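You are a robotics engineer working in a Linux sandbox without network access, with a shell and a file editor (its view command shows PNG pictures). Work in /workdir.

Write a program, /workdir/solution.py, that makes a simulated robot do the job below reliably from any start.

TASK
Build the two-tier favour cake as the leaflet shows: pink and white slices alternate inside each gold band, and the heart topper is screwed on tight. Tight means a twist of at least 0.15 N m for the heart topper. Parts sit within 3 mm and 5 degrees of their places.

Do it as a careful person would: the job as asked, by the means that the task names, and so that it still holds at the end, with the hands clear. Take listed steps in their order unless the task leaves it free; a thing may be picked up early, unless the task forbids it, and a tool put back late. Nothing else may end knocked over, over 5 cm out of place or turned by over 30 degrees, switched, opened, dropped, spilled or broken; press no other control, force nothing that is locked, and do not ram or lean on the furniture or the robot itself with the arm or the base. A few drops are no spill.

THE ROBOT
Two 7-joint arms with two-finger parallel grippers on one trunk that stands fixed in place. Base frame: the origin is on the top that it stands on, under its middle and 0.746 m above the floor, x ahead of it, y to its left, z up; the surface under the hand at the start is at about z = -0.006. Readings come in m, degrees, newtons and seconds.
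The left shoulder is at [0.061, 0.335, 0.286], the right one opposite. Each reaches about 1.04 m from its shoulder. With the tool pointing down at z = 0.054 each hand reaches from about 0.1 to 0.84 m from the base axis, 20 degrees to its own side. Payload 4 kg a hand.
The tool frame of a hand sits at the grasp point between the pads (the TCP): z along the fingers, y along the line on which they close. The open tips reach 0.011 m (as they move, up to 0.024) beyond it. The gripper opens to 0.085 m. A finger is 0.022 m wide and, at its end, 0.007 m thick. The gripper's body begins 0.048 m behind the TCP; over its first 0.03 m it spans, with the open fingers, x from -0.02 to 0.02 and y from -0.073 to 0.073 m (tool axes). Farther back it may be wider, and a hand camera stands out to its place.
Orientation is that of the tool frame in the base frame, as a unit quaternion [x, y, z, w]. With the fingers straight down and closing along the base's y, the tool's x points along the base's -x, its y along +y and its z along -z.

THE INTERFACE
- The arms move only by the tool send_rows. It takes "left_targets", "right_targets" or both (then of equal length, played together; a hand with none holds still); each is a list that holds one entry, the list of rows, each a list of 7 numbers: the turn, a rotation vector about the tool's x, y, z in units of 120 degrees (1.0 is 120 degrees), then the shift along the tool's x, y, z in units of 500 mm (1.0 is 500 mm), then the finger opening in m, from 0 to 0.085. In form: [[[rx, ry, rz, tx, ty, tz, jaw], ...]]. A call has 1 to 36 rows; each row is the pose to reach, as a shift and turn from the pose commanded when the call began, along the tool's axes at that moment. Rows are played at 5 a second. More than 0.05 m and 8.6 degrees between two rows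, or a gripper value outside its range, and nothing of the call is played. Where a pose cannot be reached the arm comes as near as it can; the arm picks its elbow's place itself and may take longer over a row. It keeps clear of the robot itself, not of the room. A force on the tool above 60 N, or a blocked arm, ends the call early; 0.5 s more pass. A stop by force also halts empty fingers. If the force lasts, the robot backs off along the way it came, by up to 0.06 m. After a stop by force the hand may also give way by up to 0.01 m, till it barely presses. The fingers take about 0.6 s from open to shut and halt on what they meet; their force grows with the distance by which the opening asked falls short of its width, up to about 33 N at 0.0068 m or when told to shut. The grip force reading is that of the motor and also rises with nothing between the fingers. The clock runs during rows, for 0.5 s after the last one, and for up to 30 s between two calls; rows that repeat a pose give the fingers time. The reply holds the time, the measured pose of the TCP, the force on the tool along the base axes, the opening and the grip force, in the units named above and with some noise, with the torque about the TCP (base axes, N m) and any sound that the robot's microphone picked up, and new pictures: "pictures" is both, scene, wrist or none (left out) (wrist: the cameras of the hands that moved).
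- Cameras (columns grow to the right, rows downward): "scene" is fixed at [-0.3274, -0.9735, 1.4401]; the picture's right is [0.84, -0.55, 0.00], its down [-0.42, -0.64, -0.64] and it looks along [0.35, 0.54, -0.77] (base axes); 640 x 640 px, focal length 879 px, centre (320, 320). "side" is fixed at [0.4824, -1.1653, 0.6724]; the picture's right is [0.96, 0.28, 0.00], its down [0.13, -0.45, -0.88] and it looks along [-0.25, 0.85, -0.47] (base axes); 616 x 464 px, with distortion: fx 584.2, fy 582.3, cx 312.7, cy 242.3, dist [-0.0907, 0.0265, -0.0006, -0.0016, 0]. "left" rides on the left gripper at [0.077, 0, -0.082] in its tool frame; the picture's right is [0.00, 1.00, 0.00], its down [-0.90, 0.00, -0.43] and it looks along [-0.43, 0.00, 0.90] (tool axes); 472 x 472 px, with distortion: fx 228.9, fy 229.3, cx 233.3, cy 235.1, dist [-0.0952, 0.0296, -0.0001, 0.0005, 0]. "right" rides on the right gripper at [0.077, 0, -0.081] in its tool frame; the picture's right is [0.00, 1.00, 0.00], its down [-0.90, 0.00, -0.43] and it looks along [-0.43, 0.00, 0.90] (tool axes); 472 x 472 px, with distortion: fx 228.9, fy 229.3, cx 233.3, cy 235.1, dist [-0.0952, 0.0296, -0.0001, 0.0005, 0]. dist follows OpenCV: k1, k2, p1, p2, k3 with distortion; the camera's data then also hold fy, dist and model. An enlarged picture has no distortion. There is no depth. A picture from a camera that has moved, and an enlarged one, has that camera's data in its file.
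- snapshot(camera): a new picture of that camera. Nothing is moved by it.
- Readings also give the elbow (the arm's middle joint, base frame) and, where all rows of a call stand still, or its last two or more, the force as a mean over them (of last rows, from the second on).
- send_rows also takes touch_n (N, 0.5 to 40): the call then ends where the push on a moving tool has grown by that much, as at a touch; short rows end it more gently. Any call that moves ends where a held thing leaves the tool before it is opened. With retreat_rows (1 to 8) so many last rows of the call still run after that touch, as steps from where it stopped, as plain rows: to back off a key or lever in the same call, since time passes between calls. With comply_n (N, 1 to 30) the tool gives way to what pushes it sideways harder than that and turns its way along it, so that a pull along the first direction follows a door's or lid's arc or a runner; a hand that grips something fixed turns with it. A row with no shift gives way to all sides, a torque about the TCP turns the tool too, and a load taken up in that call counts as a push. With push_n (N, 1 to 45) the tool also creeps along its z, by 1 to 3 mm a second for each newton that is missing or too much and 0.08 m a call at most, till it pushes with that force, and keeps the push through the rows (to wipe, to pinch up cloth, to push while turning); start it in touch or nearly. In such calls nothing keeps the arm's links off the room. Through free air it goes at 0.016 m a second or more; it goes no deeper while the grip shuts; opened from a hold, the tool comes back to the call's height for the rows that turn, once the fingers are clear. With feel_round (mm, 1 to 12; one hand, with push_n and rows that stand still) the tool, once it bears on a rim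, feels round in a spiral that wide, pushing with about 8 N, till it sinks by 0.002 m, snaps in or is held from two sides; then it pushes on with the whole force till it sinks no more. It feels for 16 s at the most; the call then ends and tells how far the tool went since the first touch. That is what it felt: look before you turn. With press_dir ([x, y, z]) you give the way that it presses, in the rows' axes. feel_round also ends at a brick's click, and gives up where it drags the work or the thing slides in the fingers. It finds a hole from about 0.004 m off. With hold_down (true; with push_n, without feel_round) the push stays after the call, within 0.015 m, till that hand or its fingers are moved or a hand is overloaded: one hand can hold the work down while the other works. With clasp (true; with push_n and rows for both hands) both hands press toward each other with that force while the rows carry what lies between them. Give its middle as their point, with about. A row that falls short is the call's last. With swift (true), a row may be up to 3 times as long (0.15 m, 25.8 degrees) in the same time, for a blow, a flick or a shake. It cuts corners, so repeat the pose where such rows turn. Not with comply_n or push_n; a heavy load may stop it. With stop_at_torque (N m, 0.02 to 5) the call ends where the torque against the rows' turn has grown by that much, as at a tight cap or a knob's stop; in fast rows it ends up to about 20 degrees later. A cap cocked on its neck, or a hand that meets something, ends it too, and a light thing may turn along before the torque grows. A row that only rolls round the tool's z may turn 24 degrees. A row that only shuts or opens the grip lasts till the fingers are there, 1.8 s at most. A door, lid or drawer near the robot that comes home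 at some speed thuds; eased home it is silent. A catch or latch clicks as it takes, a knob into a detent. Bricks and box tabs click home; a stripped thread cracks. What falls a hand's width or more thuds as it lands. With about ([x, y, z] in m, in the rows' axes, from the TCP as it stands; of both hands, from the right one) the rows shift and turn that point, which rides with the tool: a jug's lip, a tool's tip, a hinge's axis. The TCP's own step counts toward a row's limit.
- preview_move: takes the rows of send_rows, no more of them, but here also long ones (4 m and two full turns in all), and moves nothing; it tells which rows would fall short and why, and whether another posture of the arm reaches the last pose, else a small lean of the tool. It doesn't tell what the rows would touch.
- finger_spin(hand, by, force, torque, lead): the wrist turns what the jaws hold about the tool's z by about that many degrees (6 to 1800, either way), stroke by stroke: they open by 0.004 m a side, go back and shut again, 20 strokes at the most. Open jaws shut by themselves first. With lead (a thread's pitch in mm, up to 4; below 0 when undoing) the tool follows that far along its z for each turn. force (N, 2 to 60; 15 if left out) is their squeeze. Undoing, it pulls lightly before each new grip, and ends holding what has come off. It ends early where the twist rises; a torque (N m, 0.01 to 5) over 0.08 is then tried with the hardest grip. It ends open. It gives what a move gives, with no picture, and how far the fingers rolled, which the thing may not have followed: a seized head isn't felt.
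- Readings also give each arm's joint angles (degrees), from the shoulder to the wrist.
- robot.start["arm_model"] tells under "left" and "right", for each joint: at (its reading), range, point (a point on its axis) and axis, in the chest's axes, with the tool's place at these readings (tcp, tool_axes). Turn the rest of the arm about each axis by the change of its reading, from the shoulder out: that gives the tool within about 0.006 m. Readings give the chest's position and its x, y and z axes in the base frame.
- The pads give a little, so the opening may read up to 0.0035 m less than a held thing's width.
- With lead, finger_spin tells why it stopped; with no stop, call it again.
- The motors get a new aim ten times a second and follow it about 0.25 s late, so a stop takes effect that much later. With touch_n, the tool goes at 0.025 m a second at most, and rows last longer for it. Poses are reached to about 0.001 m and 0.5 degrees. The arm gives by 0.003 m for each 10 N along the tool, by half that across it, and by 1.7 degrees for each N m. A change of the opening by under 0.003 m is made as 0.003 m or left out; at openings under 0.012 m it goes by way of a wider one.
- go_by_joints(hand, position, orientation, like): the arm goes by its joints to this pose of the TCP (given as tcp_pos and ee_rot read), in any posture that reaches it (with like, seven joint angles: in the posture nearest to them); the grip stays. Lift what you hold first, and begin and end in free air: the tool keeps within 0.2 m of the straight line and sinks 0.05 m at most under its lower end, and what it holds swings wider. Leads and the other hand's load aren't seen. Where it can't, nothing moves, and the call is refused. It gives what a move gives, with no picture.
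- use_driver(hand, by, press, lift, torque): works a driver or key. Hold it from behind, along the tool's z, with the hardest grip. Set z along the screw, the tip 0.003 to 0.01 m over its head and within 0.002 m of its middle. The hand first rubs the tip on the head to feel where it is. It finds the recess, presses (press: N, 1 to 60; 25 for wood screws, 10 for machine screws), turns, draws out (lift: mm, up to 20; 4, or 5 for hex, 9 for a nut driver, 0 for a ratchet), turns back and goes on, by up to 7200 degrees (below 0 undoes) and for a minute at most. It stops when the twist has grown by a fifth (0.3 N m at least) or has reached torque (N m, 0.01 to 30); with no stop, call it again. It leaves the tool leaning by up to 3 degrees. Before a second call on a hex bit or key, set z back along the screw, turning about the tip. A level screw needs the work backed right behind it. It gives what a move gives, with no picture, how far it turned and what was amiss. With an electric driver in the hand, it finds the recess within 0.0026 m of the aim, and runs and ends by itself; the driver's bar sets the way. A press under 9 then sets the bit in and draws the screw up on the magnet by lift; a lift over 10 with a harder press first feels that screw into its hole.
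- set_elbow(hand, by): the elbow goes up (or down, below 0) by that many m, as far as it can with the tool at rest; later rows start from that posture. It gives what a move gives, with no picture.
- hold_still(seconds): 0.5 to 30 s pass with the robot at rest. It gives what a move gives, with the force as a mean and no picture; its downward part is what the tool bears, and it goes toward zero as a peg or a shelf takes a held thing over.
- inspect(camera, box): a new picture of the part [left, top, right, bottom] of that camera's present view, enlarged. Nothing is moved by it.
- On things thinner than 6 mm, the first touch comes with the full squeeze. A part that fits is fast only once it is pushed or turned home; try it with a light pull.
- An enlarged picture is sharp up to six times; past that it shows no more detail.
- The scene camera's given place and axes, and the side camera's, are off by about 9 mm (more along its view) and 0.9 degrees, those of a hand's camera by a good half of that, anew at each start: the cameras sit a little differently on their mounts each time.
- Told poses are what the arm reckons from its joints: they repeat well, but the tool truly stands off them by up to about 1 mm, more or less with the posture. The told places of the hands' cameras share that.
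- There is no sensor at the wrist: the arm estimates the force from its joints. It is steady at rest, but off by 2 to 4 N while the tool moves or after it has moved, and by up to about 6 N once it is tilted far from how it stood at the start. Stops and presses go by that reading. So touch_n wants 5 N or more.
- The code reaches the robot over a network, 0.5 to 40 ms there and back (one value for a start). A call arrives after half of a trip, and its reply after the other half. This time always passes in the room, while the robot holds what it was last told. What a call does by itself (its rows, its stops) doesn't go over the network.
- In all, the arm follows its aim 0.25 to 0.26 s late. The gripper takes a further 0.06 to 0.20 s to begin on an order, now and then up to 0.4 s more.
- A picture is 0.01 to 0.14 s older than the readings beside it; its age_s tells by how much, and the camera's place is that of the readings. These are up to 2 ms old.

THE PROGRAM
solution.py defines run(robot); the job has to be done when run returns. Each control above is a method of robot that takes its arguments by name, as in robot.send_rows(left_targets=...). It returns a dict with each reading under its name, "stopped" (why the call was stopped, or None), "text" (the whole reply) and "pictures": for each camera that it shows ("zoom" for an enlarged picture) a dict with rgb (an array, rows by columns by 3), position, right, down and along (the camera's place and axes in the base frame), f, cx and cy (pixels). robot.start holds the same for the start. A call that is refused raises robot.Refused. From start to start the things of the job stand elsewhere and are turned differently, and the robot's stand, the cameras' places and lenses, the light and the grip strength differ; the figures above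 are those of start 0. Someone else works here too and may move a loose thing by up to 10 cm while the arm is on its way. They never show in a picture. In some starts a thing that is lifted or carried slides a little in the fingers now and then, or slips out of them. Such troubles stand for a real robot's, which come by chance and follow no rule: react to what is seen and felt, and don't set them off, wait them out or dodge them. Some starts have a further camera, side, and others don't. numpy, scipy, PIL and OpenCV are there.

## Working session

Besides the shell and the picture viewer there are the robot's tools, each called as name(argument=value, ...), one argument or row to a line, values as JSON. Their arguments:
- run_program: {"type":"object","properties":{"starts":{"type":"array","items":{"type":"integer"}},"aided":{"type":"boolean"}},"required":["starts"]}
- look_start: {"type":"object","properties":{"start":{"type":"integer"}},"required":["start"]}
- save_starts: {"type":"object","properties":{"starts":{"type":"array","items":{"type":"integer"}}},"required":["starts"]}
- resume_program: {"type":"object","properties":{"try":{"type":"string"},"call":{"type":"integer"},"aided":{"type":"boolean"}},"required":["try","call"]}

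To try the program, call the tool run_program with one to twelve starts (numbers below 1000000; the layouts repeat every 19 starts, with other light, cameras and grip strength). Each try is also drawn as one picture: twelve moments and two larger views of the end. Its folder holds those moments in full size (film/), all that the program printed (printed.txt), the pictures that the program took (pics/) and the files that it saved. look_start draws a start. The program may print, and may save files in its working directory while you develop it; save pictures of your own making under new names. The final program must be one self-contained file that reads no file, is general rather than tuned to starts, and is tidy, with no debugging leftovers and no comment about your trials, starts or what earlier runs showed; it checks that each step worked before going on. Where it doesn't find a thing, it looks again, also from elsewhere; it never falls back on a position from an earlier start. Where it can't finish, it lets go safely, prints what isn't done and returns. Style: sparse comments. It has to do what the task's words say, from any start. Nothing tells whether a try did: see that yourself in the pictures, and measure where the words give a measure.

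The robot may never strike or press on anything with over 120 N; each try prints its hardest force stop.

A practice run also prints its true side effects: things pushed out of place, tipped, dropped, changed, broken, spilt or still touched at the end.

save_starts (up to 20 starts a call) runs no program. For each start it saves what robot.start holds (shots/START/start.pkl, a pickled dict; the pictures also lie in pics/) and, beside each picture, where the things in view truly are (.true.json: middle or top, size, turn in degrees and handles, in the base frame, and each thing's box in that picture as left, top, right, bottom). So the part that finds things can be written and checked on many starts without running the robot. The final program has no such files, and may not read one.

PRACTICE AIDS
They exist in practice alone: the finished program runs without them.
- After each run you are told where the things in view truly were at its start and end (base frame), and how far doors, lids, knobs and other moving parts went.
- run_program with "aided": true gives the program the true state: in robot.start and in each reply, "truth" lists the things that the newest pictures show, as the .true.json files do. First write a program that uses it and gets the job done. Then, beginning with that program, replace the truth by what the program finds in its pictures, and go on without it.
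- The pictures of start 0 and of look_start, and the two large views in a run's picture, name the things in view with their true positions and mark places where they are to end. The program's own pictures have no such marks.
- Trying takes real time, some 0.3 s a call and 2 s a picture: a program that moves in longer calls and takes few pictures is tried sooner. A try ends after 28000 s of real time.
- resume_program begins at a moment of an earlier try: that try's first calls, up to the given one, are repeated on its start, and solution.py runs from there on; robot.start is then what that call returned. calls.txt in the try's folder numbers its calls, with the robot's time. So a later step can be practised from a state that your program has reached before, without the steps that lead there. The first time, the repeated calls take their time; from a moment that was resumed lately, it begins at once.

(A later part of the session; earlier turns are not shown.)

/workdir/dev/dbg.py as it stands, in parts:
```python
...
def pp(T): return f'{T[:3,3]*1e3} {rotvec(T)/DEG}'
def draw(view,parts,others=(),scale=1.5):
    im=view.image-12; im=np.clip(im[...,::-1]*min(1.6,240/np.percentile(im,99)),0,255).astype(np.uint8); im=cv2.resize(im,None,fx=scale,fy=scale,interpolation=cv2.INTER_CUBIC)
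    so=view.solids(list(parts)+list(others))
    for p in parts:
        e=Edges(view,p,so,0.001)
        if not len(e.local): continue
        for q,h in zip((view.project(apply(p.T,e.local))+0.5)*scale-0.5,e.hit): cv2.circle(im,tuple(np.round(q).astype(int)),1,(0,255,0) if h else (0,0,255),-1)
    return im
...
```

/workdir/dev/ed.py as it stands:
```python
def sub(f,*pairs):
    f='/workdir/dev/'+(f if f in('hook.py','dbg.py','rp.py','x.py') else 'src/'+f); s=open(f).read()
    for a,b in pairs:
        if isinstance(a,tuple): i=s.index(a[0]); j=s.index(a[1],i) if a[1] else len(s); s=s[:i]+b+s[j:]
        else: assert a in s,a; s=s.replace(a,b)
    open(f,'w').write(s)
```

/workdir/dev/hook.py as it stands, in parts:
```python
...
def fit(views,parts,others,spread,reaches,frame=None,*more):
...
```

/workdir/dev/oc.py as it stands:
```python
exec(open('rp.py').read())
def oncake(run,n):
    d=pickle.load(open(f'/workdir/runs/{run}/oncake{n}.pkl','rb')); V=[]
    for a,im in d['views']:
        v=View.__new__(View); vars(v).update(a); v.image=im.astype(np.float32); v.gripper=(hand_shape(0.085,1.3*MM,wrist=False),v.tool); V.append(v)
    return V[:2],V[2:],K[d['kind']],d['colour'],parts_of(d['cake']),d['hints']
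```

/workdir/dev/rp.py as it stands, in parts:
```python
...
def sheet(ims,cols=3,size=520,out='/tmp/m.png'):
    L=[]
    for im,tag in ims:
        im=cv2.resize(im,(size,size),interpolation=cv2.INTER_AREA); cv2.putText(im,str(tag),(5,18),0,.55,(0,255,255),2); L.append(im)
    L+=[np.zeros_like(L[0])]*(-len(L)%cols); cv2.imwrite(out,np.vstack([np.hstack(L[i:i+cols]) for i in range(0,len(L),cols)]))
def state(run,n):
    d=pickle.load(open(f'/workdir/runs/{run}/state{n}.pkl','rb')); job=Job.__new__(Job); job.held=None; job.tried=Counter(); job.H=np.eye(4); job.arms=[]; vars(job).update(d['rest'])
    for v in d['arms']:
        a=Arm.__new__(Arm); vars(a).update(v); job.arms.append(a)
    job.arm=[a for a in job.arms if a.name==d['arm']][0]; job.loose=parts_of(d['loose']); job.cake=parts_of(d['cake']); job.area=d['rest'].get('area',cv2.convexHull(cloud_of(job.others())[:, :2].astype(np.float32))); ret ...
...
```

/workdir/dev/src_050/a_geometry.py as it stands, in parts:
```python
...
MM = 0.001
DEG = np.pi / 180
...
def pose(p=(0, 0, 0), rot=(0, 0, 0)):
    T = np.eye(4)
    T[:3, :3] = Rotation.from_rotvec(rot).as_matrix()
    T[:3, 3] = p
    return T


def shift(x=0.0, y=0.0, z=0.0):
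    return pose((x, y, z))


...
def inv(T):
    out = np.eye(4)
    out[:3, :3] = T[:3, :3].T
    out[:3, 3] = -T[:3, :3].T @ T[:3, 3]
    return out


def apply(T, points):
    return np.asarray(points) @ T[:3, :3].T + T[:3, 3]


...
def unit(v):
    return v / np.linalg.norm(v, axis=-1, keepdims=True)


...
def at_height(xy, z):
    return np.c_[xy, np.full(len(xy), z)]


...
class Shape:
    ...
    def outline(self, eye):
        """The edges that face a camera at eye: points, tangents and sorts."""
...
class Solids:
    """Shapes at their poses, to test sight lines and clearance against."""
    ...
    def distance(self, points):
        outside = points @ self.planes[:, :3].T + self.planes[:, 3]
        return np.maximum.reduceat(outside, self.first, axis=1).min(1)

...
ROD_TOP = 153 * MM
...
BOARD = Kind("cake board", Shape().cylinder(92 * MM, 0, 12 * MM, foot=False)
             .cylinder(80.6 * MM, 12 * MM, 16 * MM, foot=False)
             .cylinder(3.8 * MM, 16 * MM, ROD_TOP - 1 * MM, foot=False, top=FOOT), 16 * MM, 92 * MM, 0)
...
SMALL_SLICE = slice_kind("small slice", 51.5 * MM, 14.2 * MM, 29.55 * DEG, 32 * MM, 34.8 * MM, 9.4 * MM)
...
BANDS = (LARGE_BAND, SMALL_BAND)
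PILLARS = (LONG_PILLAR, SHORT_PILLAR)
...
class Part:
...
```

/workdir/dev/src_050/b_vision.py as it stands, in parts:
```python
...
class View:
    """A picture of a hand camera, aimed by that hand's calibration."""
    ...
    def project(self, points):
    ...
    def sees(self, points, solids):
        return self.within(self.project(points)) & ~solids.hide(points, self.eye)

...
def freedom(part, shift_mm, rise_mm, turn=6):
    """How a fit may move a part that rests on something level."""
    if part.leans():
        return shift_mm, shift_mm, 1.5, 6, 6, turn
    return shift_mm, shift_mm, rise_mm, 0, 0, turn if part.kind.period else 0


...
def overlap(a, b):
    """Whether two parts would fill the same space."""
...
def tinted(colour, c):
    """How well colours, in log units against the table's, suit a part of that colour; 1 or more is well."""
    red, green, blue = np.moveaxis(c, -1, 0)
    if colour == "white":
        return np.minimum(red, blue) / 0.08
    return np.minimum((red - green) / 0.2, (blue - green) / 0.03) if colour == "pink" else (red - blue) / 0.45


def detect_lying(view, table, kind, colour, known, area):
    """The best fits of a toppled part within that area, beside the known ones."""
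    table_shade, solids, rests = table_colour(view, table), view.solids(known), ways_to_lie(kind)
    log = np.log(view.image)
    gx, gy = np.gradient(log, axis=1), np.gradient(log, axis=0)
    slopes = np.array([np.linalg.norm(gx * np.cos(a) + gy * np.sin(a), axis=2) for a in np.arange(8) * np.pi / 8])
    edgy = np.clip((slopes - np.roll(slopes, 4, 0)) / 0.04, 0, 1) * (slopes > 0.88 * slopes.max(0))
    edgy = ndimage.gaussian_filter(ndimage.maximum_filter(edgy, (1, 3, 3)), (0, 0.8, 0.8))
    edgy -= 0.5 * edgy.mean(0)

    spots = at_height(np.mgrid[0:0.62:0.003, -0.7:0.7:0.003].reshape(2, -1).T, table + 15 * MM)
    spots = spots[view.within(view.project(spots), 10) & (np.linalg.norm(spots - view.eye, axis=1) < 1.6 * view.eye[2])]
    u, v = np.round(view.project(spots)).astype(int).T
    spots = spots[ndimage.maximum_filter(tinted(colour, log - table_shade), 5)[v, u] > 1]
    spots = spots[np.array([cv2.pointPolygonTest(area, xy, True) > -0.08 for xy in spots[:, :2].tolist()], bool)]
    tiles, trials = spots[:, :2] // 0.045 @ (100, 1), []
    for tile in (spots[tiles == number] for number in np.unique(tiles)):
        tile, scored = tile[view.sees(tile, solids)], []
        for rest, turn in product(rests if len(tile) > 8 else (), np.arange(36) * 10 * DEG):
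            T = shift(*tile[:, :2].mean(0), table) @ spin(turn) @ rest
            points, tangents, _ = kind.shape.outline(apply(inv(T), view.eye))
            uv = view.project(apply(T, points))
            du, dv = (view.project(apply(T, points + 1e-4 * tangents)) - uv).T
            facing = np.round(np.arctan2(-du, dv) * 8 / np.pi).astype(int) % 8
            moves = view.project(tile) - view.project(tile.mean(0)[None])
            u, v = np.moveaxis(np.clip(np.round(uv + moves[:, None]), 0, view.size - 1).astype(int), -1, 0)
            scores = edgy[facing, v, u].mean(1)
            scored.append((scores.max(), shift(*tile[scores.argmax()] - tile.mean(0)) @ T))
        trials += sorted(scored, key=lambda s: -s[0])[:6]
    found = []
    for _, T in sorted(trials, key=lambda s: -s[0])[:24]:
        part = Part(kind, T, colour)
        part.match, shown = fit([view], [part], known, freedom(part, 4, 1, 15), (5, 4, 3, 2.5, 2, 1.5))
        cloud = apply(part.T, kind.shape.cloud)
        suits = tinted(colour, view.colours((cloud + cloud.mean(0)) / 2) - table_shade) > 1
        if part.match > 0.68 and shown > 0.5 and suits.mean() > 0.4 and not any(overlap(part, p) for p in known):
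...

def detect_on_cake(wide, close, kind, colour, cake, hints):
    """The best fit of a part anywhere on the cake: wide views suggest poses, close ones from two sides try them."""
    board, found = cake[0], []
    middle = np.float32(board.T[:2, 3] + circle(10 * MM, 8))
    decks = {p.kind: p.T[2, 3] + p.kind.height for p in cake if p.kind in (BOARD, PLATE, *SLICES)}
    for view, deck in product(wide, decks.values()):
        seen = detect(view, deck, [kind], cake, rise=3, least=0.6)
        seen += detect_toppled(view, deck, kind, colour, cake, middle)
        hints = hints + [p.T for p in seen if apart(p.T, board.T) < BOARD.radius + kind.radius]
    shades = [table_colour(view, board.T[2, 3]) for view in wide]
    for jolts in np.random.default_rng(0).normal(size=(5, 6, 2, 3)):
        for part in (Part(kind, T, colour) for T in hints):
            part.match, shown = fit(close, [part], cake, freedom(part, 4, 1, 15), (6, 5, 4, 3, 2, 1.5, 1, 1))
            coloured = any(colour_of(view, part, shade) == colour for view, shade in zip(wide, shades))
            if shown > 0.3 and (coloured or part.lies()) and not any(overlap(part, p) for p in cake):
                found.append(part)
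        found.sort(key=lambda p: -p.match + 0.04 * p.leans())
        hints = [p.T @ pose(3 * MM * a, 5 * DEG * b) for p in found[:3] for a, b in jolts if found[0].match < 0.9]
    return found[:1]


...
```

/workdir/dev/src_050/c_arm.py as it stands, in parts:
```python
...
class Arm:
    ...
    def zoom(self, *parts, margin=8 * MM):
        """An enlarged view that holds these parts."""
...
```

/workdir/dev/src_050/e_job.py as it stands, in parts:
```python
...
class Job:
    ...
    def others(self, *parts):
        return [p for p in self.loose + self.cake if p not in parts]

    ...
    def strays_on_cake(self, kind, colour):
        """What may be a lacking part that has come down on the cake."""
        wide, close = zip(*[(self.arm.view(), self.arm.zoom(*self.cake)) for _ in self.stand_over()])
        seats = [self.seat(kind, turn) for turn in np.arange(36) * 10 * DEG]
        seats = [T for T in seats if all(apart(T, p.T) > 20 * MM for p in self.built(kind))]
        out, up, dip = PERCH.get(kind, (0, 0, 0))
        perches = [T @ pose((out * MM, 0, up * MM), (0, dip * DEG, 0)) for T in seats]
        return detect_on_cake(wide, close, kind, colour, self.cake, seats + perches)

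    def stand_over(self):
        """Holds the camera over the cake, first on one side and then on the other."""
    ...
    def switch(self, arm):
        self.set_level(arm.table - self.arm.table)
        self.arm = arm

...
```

View /tmp/m.png

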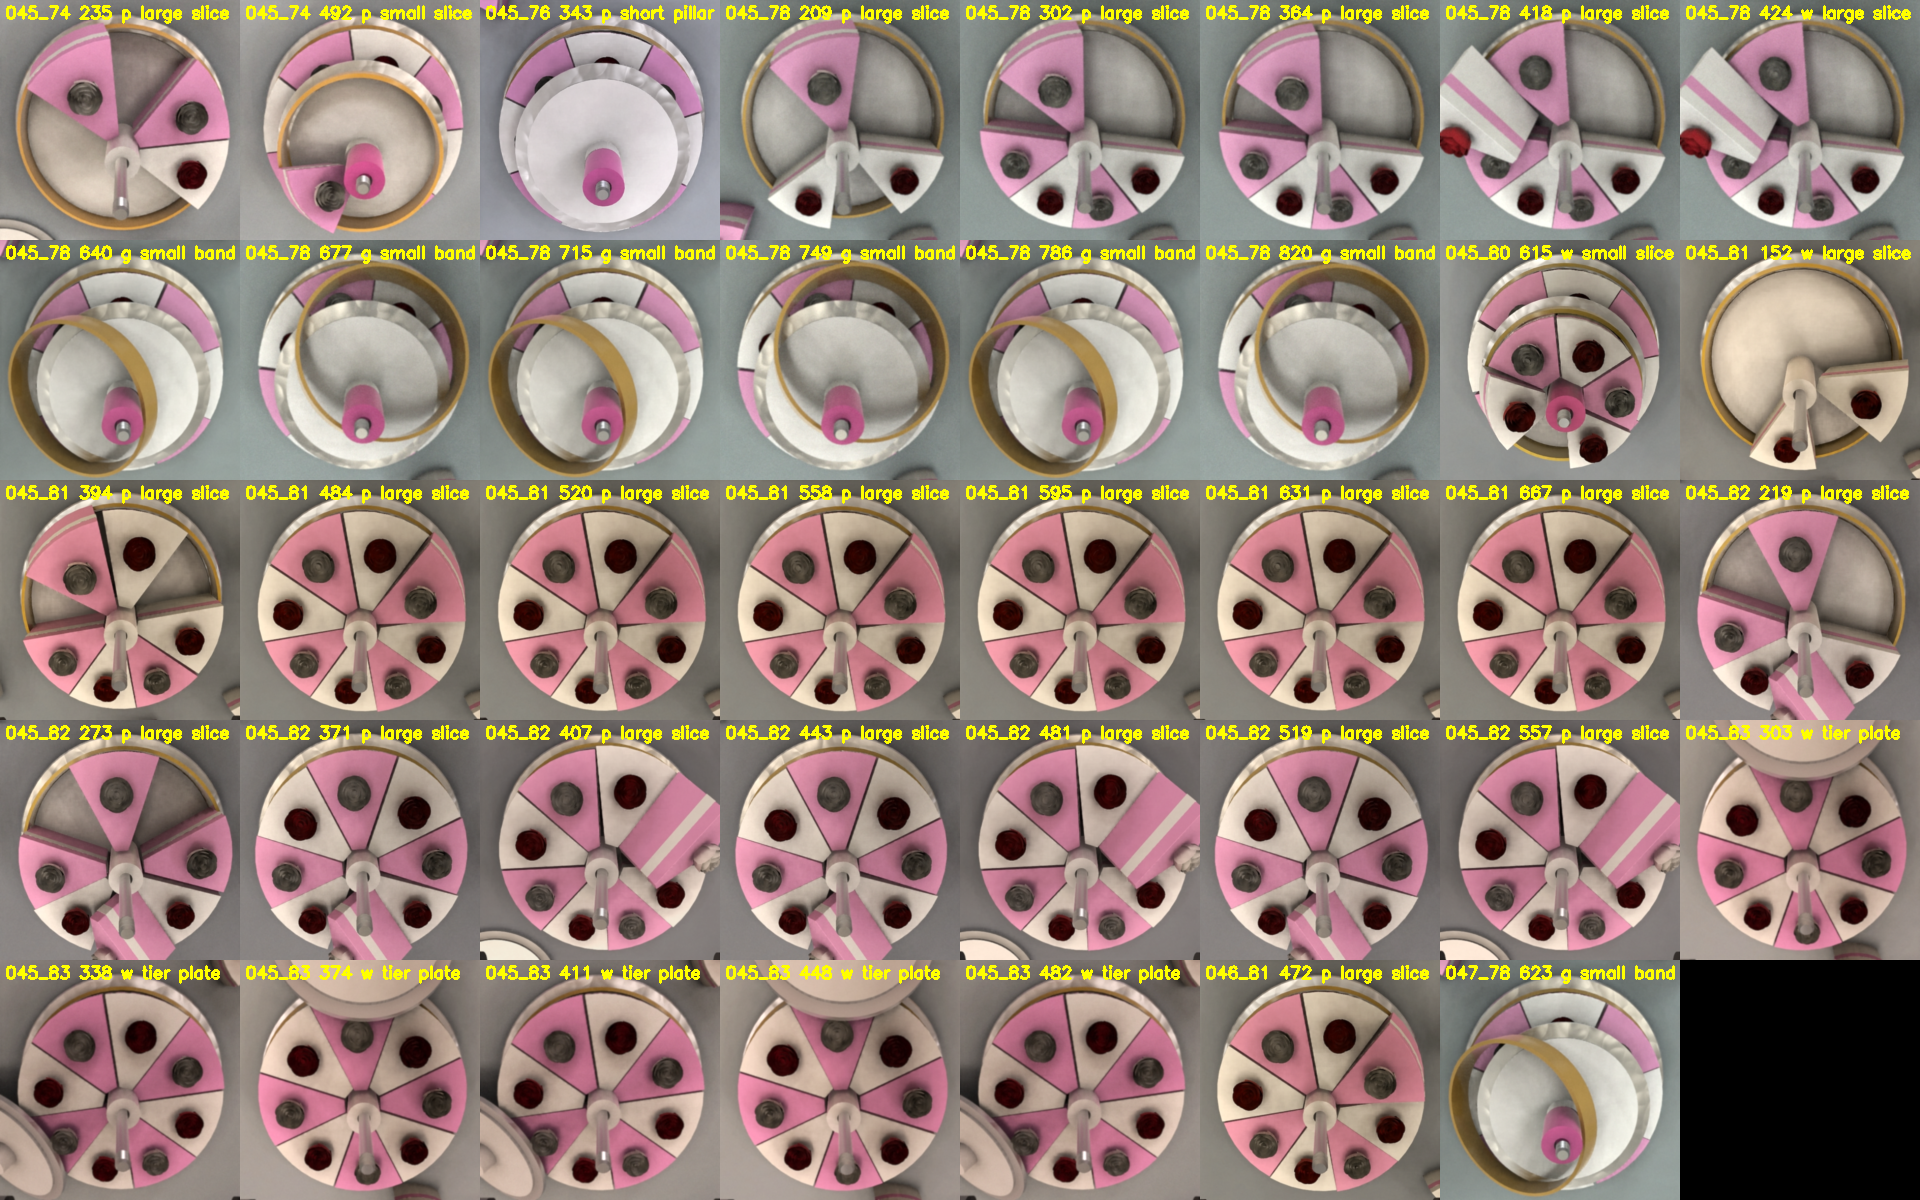

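```bash
cd /workdir/dev; cat > cases.py <<'E'
exec(open('oc.py').read())
def pic(run,name,arm,opening=0.085):
    f=f'/workdir/runs/{run}/pics/{name}'; j=json.load(open(f+'.json')); j['rgb']=cv2.imread(f+'.png')[...,::-1]
    return View(j,arm.mount,arm.eye,opening)
def c106(a,b):
    job=state('052_start106',334); arm=job.arms[1]; job.switch(arm); r='051_start106'
    return [pic(r,f'{n}_right',arm) for n in (a,b)],[pic(r,f'{n+1}_zoom',arm) for n in (a,b)],SMALL_SLICE,'pink',job.cake,[]
CASES={'106a':lambda:c106(418,421),'106b':lambda:c106(492,495)}
for r,n in [(74,235),(74,492),(76,343),(78,209),(78,364),(78,424),(78,640),(80,615),(81,152),(81,394),(81,484),(82,219),(82,407),(83,303),(83,338)]:
    CASES[f'{r}_{n}']=lambda r=r,n=n:oncake(f'045_start{r}',n)
E
cat > gs.py <<'E'
def edge_maps(view):
    """How clearly each pixel lies on an edge, for eight ways that the edge may face."""
    log = np.log(view.image)
    gx, gy = np.gradient(log, axis=1), np.gradient(log, axis=0)
    slopes = np.array([np.linalg.norm(gx * np.cos(a) + gy * np.sin(a), axis=2) for a in np.arange(8) * np.pi / 8])
    return np.clip((slopes - np.roll(slopes, 4, 0)) / 0.04, 0, 1) * (slopes > 0.88 * slopes.max(0))


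def edge_cells(view, points, tangents):
    """Where edges fall in a view's edge maps."""
    uv = view.project(points)
    du, dv = (view.project(points + 1e-4 * tangents) - uv).T
    u, v = np.clip(np.round(uv), 0, view.size - 1).astype(int).T
    return np.round(np.arctan2(-du, dv) * 8 / np.pi).astype(int) % 8, v, u


def unexplained_edges(view, known):
    edgy, solids = edge_maps(view), view.solids(known)
    explained = np.zeros(edgy.shape, bool)
    for part in known:
        points, tangents, _ = part.kind.shape.outline(apply(inv(part.T), view.eye))
        seen = view.sees(apply(part.T, points), solids)
        explained[edge_cells(view, apply(part.T, points[seen]), tangents[seen] @ part.T[:3, :3].T)] = True
    return edgy * np.where(ndimage.maximum_filter(explained, (3, 5, 5), mode="wrap"), P['known'], 1)


def likely_poses(views, kind, cake):
    """Poses about the cake, at any angle, that account for edges which the built parts leave unexplained."""
    rng, edges = np.random.default_rng(P['seed']), kind.shape.edges
    edges = edges[np.linspace(0, len(edges) - 1, P['M']).astype(int)]
    middle = kind.shape.cloud.mean(0)
    maps = [unexplained_edges(view, cake) for view in views]

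    def score(R, p, soft):
        total = 0
        for view, edgy in zip(views, soft):
            sight = unit(((view.eye - p)[:, None] @ R) + middle - edges[:, :3])
            i, j = np.nonzero(np.maximum((sight * edges[:, 6:9]).sum(2), (sight * edges[:, 9:12]).sum(2)) > 0.1)
            points, tangents = (np.einsum("nab,nb->na", R[i], e) for e in (edges[j, :3] - middle, edges[j, 3:6]))
            met = edgy[edge_cells(view, points + p[i], tangents)]
            total += np.bincount(i, met, len(p)) / (np.bincount(i, minlength=len(p)) + P['c'])
        return total

    def scores(R, p, soft):
        return np.concatenate([score(R[k:k + 1000], p[k:k + 1000], soft) for k in range(0, len(p), 1000)])

    span = BOARD.radius + kind.radius
    p = cake[0].T[:3, 3] + rng.uniform((-span, -span, 15 * MM), (span, span, ROD_TOP), (20000, 3))
    gap = Solids([(q.kind.shape, q.T) for q in cake]).distance(p)
    p = rng.choice(p[(gap > 3 * MM) & (gap < 25 * MM)], P['N'])
    R = Rotation.random(len(p), random_state=P['seed']).as_matrix()
    for reach, keep, rounds in P['levels']:
        soft = [ndimage.gaussian_filter(ndimage.maximum_filter(m, (1, reach, reach)), (0.06 * reach, reach / 3, reach / 3), mode="wrap") for m in maps]
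        soft = [m - P['mean'] * m.mean(0) for m in soft]
        s = scores(R, p, soft)
        best = np.argsort(-s)[:keep]
        R, p, s = R[best], p[best], s[best]
        for _ in range(rounds):
            jolts = reach * rng.normal(size=(2, keep, 3))
            R2, p2 = Rotation.from_rotvec(P['jr'] * DEG * jolts[0]).as_matrix() @ R, p + P['jp'] * MM * jolts[1] * (1, 1, 2)
            s2 = scores(R2, p2, soft)
            better = s2 > s
            R[better], p[better], s[better] = R2[better], p2[better], s2[better]
    o = np.argsort(-s)
    return [pose(p[k], Rotation.from_matrix(R[k]).as_rotvec()) @ shift(*-middle) for k in o], s[o]
P=dict(known=0.4,seed=0,M=90,c=10,N=150000,mean=0.5,jr=0.9,jp=0.3,levels=((9,4000,25),(7,1500,30),(5,400,50),(3,60,100)))
E
cat > t2.py <<'E'
exec(open('cases.py').read()); exec(open('gs.py').read())
import time
from multiprocessing import Pool
for a in sys.argv[1:]:
    if '=' in a: k,v=a.split('='); P[k]=eval(v)
names=[a for a in sys.argv[1:] if '=' not in a] or list(CASES)
def one(name):
    w,c,kind,col,cake,h=CASES[name](); t=time.time()
    Ts,s=likely_poses(w,kind,cake); t1=time.time()-t; res=[]
    for T in Ts[:30]:
        part=Part(kind,T,col); part.match,shown=fit(c,[part],cake,freedom(part,4,1,15),(6,5,4,3,2,1.5,1,1))
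        res.append((part.match*(shown>0.3)*(not any(overlap(part,p) for p in cake)),part))
    m=np.array([r[0] for r in res]); b=res[m.argmax()][1]
    print(name,kind.name,'%.0fs'%t1,'best %.2f rank %d n %d'%(m.max(),m.argmax(),(m>m.max()-0.08).sum()),'s %.2f %.2f %.2f'%(s[0],s[10],s[29]),pp(b.T),flush=True)
    return [(draw(v,[b],cake,1),name+' %.2f'%b.match) for v in c]
with Pool(2) as pool: ims=sum(pool.map(one,names,1),[])
sheet(ims,6,310)
E
OMP_NUM_THREADS=1 python t2.py
```

```text
106a small slice 11s best 0.92 rank 20 n 4 s 0.97 0.95 0.90 [ 296.  -103.3  102.4] [-37.2  -9.9 110.5]
106b small slice 11s best 0.81 rank 2 n 7 s 0.99 0.93 0.91 [ 285.7 -118.   101.7] [-51.3   5.  110.3]
74_235 large slice 11s best 0.98 rank 10 n 12 s 1.11 1.07 1.03 [207.3  73.6  28. ] [-14.2 -12.9 -97.4]
74_492 small slice 11s best 0.91 rank 10 n 5 s 0.96 0.94 0.88 [260.5 130.6 100.1] [ -1.4 -30.7  -6.1]
76_343 short pillar 11s best 0.63 rank 2 n 2 s 1.14 1.11 1.10 [306.8 -65.8 -17.2] [ 81.8 -46.5  75.8]
78_209 large slice 11s best 0.97 rank 22 n 19 s 1.13 1.08 1.06 [316.8  30.3  24.7] [  0.3 -16.9   3.4]
78_364 large slice 11s best 0.96 rank 10 n 5 s 1.10 1.08 1.02 [314.6  42.   24.8] [  2.  -16.   11.6]
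78_424 large slice 11s best 0.95 rank 13 n 30 s 1.25 1.24 1.22 [307.9  73.6  47.5] [-38.2 -18.9  39.4]
80_615 small slice 10s best 0.39 rank 21 n 3 s 0.87 0.85 0.82 [248.2 -62.6 102.3] [ 13.3 -34.8  66.7]
78_640 small band 11s best 0.98 rank 7 n 30 s 1.25 1.24 1.24 [282.1   6.3  99.6] [-126.7  -84.4   12.1]
81_152 large slice 10s best 0.98 rank 0 n 28 s 1.21 1.20 1.17 [ 239.4 -142.9   21.8] [ -19.4   -9.9 -129.1]
81_394 large slice 10s best 0.97 rank 3 n 8 s 0.99 0.96 0.89 [339.8 -84.9  21.3] [  0.9 -16.5   6.4]
81_484 large slice 10s best 0.91 rank 6 n 1 s 0.89 0.80 0.75 [ 280.9 -154.3   21.1] [-12.9 -13.2 -86.3]
82_219 large slice 10s best 0.98 rank 22 n 24 s 1.05 1.03 0.94 [230.2  44.4  41.8] [-22.2  72.7 160.4]
82_407 large slice 10s best 0.93 rank 25 n 26 s 1.06 1.05 0.99 [229.2  44.7  42.1] [-21.1  73.  159.3]
83_303 tier plate 13s best 0.97 rank 28 n 30 s 1.28 1.27 1.26 [369.   30.8  26.7] [14.1 32.  20.6]
83_338 tier plate 13s best 0.87 rank 17 n 30 s 1.29 1.28 1.27 [369.3  31.4  27.5] [15.2 31.5 23.7]
```

View /tmp/m.png

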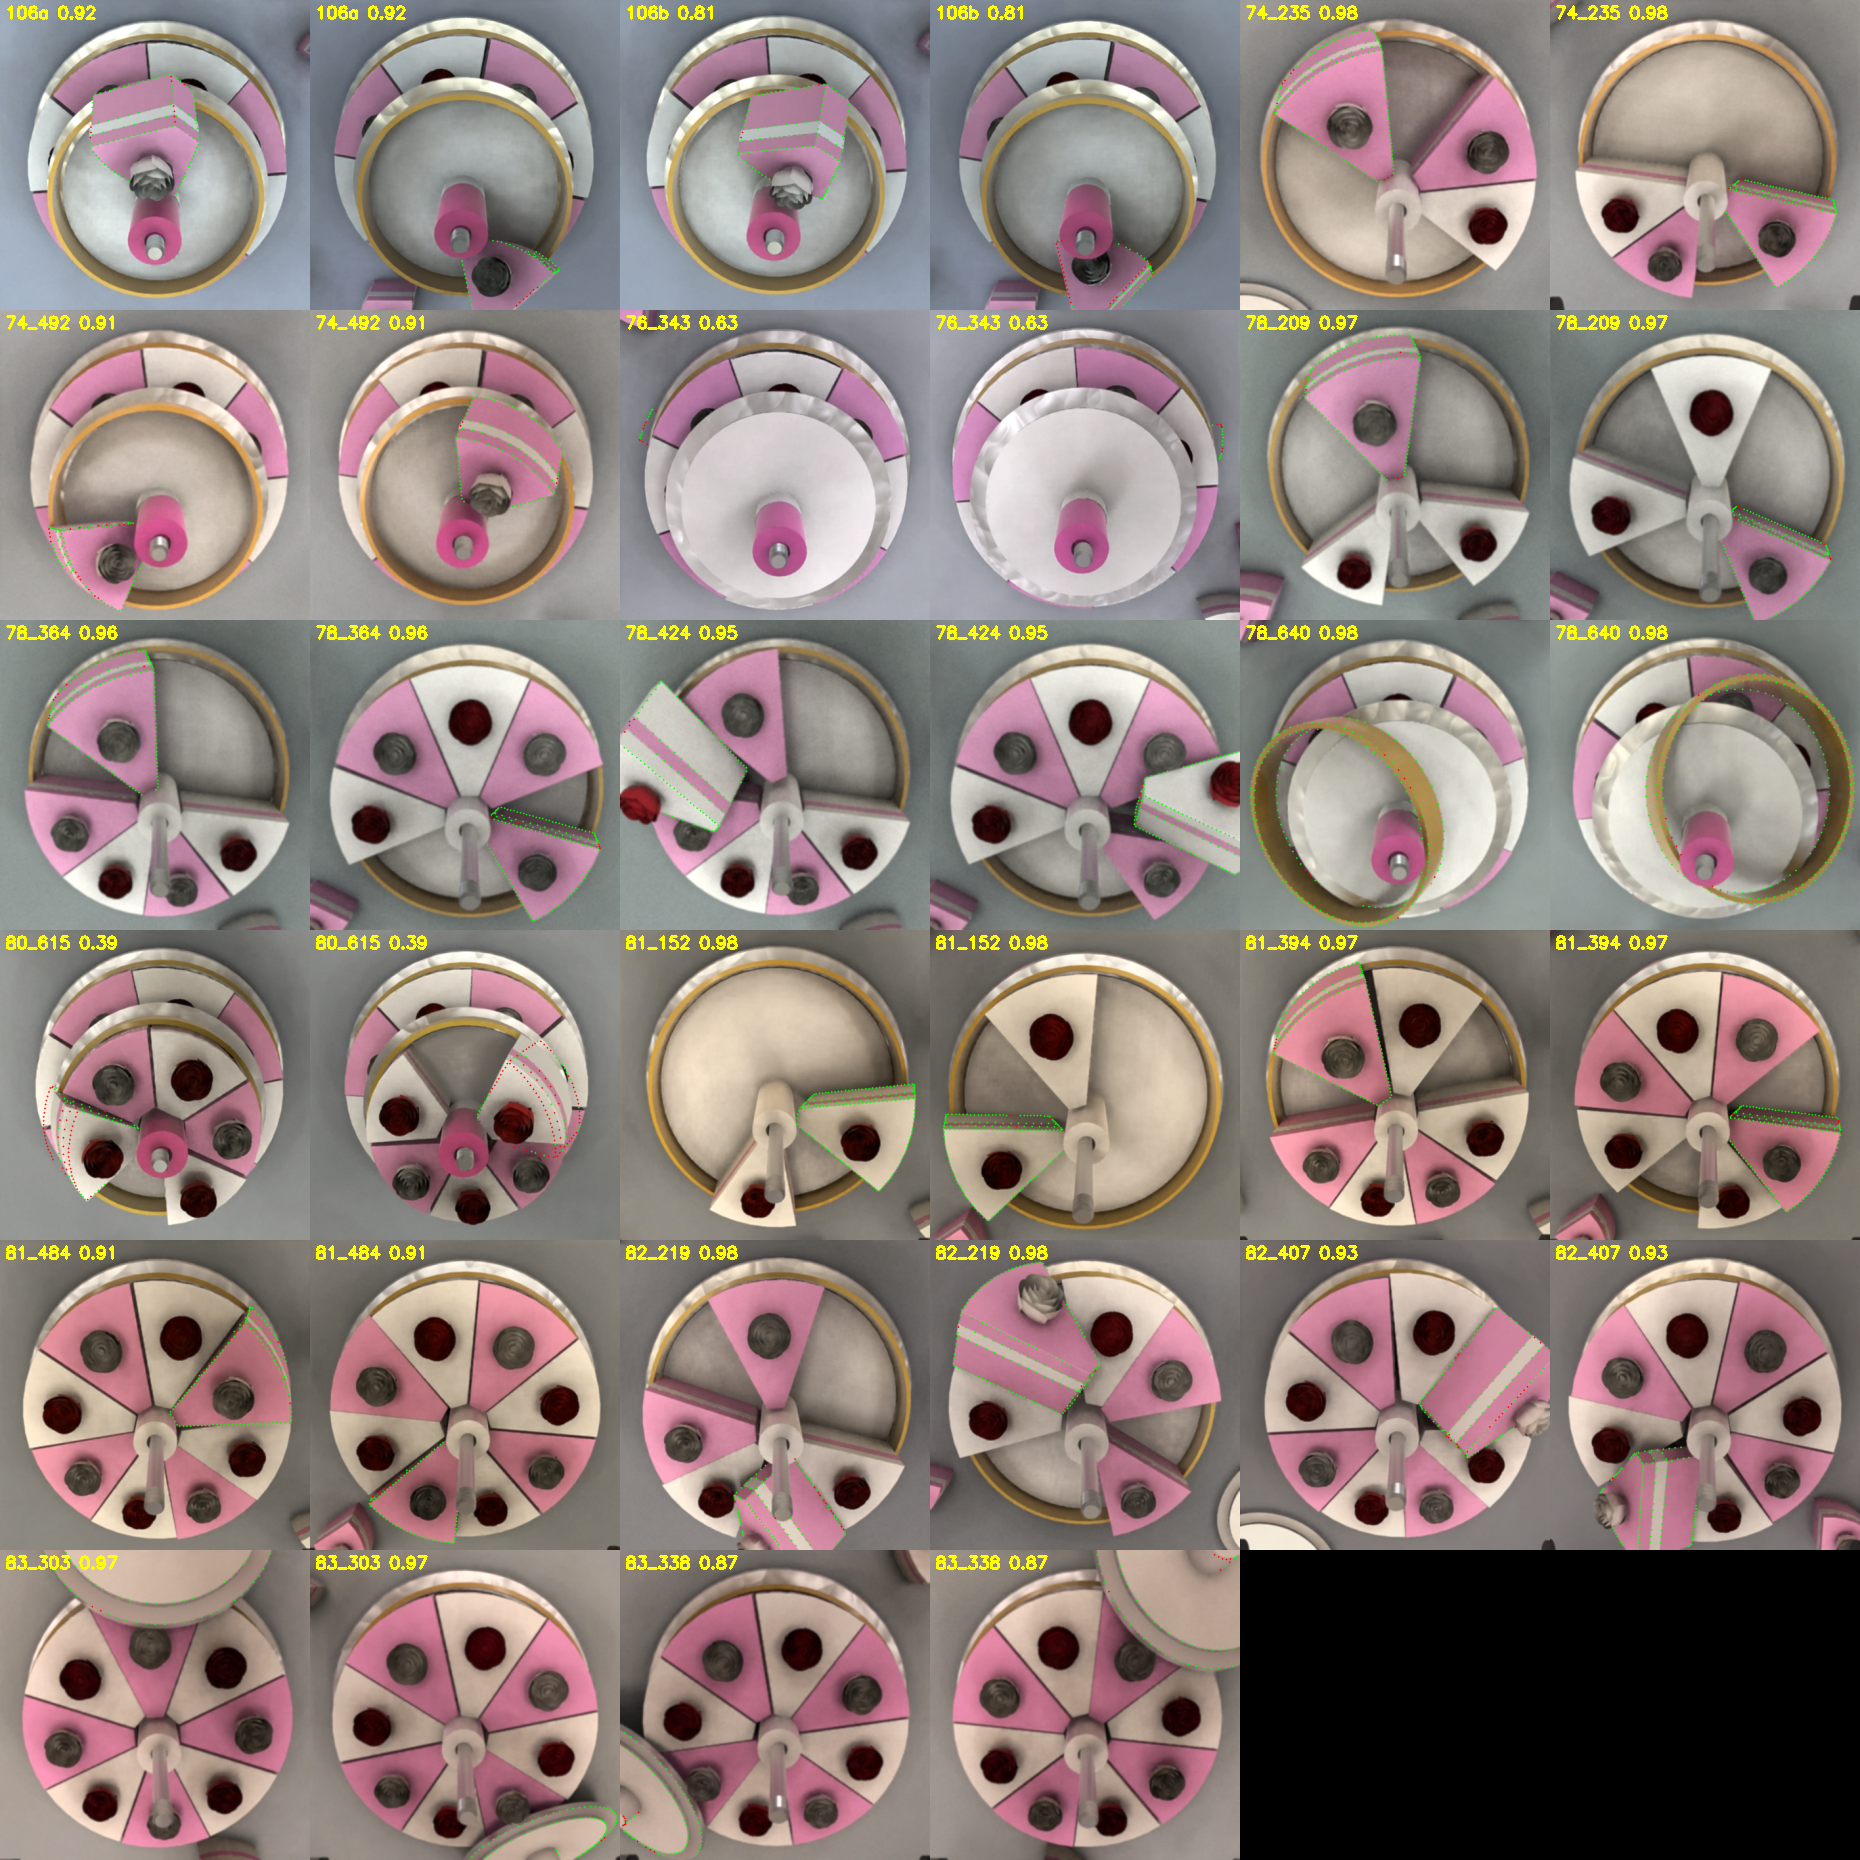

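```bash
cd /workdir/dev; cat ed.py; cat > e1.py <<'E'
exec(open('ed.py').read())
sub('b_vision.py',
('''def detect_lying(view''','''def edge_maps(view):
    """How clearly each pixel lies on an edge, for eight ways that the edge may face."""
    log = np.log(view.image)
    gx, gy = np.gradient(log, axis=1), np.gradient(log, axis=0)
    slopes = np.array([np.linalg.norm(gx * np.cos(a) + gy * np.sin(a), axis=2) for a in np.arange(8) * np.pi / 8])
    return np.clip((slopes - np.roll(slopes, 4, 0)) / 0.04, 0, 1) * (slopes > 0.88 * slopes.max(0))


def soften(maps, pixels):
    """Edge maps that bear with a misfit of about that width."""
    maps = ndimage.maximum_filter(maps, (1, pixels, pixels))
    maps = ndimage.gaussian_filter(maps, pixels * np.array([0.06, 0.3, 0.3]), mode="wrap")
    return maps - 0.5 * maps.mean(0)


def edge_cells(view, points, tangents, moves=0):
    """Where edges fall in the view's edge maps, moved by so many pixels."""
    uv = view.project(points)
    du, dv = (view.project(points + 1e-4 * tangents) - uv).T
    u, v = np.moveaxis(np.clip(np.round(uv + moves), 0, view.size - 1).astype(int), -1, 0)
    return np.round(np.arctan2(-du, dv) * 8 / np.pi).astype(int) % 8, v, u


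def detect_lying(view'''),
(('''    log = np.log(view.image)
    gx, gy = np.gradient(log, axis=1), np.gradient(log, axis=0)
    slopes = np.array([np.linalg.norm(gx * np.cos(a) + gy * np.sin(a), axis=2) for a in np.arange(8) * np.pi / 8])
    edgy = np.clip''','''    spots = at_height(np.mgrid[0:0.62'''),'''    maps = soften(edge_maps(view), 3)
'''),
('tinted(colour, log - table_shade)','tinted(colour, np.log(view.image) - table_shade)'),
(('''            uv = view.project(apply(T, points))
            du, dv''','''            scored.append((scores.max()'''),'''            moves = view.project(tile) - view.project(tile.mean(0)[None])
            scores = maps[edge_cells(view, apply(T, points), tangents @ T[:3, :3].T, moves[:, None])].mean(1)
'''),
(('def detect_on_cake(','''    shades = [table_colour'''),'''def unexplained_edges(view, known):
    """Edge maps in which the edges of the known parts count for little."""
    maps, solids = edge_maps(view), view.solids(known)
    explained = np.zeros(maps.shape, bool)
    for part in known:
        points, tangents, _ = part.kind.shape.outline(apply(inv(part.T), view.eye))
        seen = view.sees(apply(part.T, points), solids)
        explained[edge_cells(view, apply(part.T, points[seen]), tangents[seen] @ part.T[:3, :3].T)] = True
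    return maps * np.where(ndimage.maximum_filter(explained, (3, 5, 5), mode="wrap"), 0.4, 1)


def edges_met(views, maps, edges, turns, places):
    """How well the edges of a part meet those of the views, for many poses at once."""
    if len(places) > 1000:
        batches = zip(*(np.array_split(poses, len(places) // 1000 + 1) for poses in (turns, places)))
        return np.concatenate([edges_met(views, maps, edges, *batch) for batch in batches])
    total = np.zeros(len(places))
    for view, soft in zip(views, maps):
        sight = unit((view.eye - places)[:, None] @ turns - edges[:, :3])
        facing = np.maximum((sight * edges[:, 6:9]).sum(2), (sight * edges[:, 9:12]).sum(2)) > 0.1
        i, j = np.nonzero(facing)
        points, tangents = (np.einsum("nab,nb->na", turns[i], local) for local in (edges[j, :3], edges[j, 3:6]))
        met = soft[edge_cells(view, points + places[i], tangents)]
        total += np.bincount(i, met, len(places)) / (facing.sum(1) + 10)
    return total


def likely_poses(views, kind, cake, known):
    """Poses next to the cake, at any angle, that account for unexplained edges: random ones, bettered in steps."""
    rng, middle, span = np.random.default_rng(), kind.shape.cloud.mean(0), BOARD.radius + kind.radius
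    edges = kind.shape.edges[np.linspace(0, len(kind.shape.edges) - 1, 90).astype(int)]
    edges[:, :3] -= middle
    places = cake[0].T[:3, 3] + rng.uniform((-span, -span, 15 * MM), (span, span, ROD_TOP), (20000, 3))
    gaps = Solids([(p.kind.shape, p.T) for p in cake]).distance(places)
    places = rng.choice(places[(gaps > 3 * MM) & (gaps < 25 * MM)], 300000)
    turns = Rotation.from_quat(rng.normal(size=(len(places), 4))).as_matrix()
    unexplained = [unexplained_edges(view, known) for view in views]
    for pixels, keep, rounds in ((9, 8000, 25), (7, 3000, 30), (5, 800, 50), (3, 60, 100)):
        maps = [soften(sharp, pixels) for sharp in unexplained]
        scores = edges_met(views, maps, edges, turns, places)
        turns, places, scores = (values[np.argsort(-scores)[:keep]] for values in (turns, places, scores))
        for a, b in pixels * rng.normal(size=(rounds, 2, keep, 3)):
            turned, moved = Rotation.from_rotvec(0.9 * DEG * a).as_matrix() @ turns, places + 0.3 * MM * b * (1, 1, 2)
            met = edges_met(views, maps, edges, turned, moved)
            better = met > scores
            turns[better], places[better], scores[better] = turned[better], moved[better], met[better]
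    if kind in BANDS + PILLARS:  # they look the same upside down
        turns[turns[:, 2, 2] < 0] *= (1, -1, -1)
    return [pose(p, turn) @ shift(*-middle) for p, turn in zip(places, Rotation.from_matrix(turns).as_rotvec())]


def detect_on_cake(wide, close, kind, colour, cake, hints):
    """The best fit of a part on the cake, begun at these poses and tried in close views from two sides."""
    board, found = cake[0], []
'''))
sub('e_job.py',
('self.arm.zoom(*self.cake)) for _ in self.stand_over()])','self.arm.zoom(*self.cake, margin=25 * MM)) for _ in self.stand_over()])'),
('''        return detect_on_cake(wide, close, kind, colour, self.cake, seats + perches)''','''        anyhow = likely_poses(wide, kind, self.cake, self.others())
        return detect_on_cake(wide, close, kind, colour, self.cake, seats + perches + anyhow)'''))
E
python e1.py; sed -n '/^def detect_lying/,/^def detect_leaning/p' src/b_vision.py; sed -n '/^def detect_on_cake/,/^def agreed/p' src/b_vision.py
```

```text
def sub(f,*pairs):
    f='/workdir/dev/'+(f if f in('hook.py','dbg.py','rp.py','x.py') else 'src/'+f); s=open(f).read()
    for a,b in pairs:
        if isinstance(a,tuple): i=s.index(a[0]); j=s.index(a[1],i) if a[1] else len(s); s=s[:i]+b+s[j:]
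        else: assert a in s,a; s=s.replace(a,b)
    open(f,'w').write(s)
def detect_lying(view, table, kind, colour, known, area):
    """The best fits of a toppled part within that area, beside the known ones."""
    table_shade, solids, rests = table_colour(view, table), view.solids(known), ways_to_lie(kind)
    maps = soften(edge_maps(view), 3)
    spots = at_height(np.mgrid[0:0.62:0.003, -0.7:0.7:0.003].reshape(2, -1).T, table + 15 * MM)
    spots = spots[view.within(view.project(spots), 10) & (np.linalg.norm(spots - view.eye, axis=1) < 1.6 * view.eye[2])]
    u, v = np.round(view.project(spots)).astype(int).T
    spots = spots[ndimage.maximum_filter(tinted(colour, np.log(view.image) - table_shade), 5)[v, u] > 1]
    spots = spots[np.array([cv2.pointPolygonTest(area, xy, True) > -0.08 for xy in spots[:, :2].tolist()], bool)]
    tiles, trials = spots[:, :2] // 0.045 @ (100, 1), []
    for tile in (spots[tiles == number] for number in np.unique(tiles)):
        tile, scored = tile[view.sees(tile, solids)], []
        for rest, turn in product(rests if len(tile) > 8 else (), np.arange(36) * 10 * DEG):
            T = shift(*tile[:, :2].mean(0), table) @ spin(turn) @ rest
            points, tangents, _ = kind.shape.outline(apply(inv(T), view.eye))
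            moves = view.project(tile) - view.project(tile.mean(0)[None])
            scores = maps[edge_cells(view, apply(T, points), tangents @ T[:3, :3].T, moves[:, None])].mean(1)
            scored.append((scores.max(), shift(*tile[scores.argmax()] - tile.mean(0)) @ T))
        trials += sorted(scored, key=lambda s: -s[0])[:6]
    found = []
    for _, T in sorted(trials, key=lambda s: -s[0])[:24]:
        part = Part(kind, T, colour)
        part.match, shown = fit([view], [part], known, freedom(part, 4, 1, 15), (5, 4, 3, 2.5, 2, 1.5))
        cloud = apply(part.T, kind.shape.cloud)
        suits = tinted(colour, view.colours((cloud + cloud.mean(0)) / 2) - table_shade) > 1
        if part.match > 0.68 and shown > 0.5 and suits.mean() > 0.4 and not any(overlap(part, p) for p in known):
            found.append(part)
    return sorted(found, key=lambda p: -p.match)[:3]


def detect_leaning(view, table, kind, colour, known):
def detect_on_cake(wide, close, kind, colour, cake, hints):
    """The best fit of a part on the cake, begun at these poses and tried in close views from two sides."""
    board, found = cake[0], []
    shades = [table_colour(view, board.T[2, 3]) for view in wide]
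    for jolts in np.random.default_rng(0).normal(size=(5, 6, 2, 3)):
        for part in (Part(kind, T, colour) for T in hints):
            part.match, shown = fit(close, [part], cake, freedom(part, 4, 1, 15), (6, 5, 4, 3, 2, 1.5, 1, 1))
            coloured = any(colour_of(view, part, shade) == colour for view, shade in zip(wide, shades))
            if shown > 0.3 and (coloured or part.lies()) and not any(overlap(part, p) for p in cake):
                found.append(part)
        found.sort(key=lambda p: -p.match + 0.04 * p.leans())
        hints = [p.T @ pose(3 * MM * a, 5 * DEG * b) for p in found[:3] for a, b in jolts if found[0].match < 0.9]
    return found[:1]


def agreed_parts(views, table):
```

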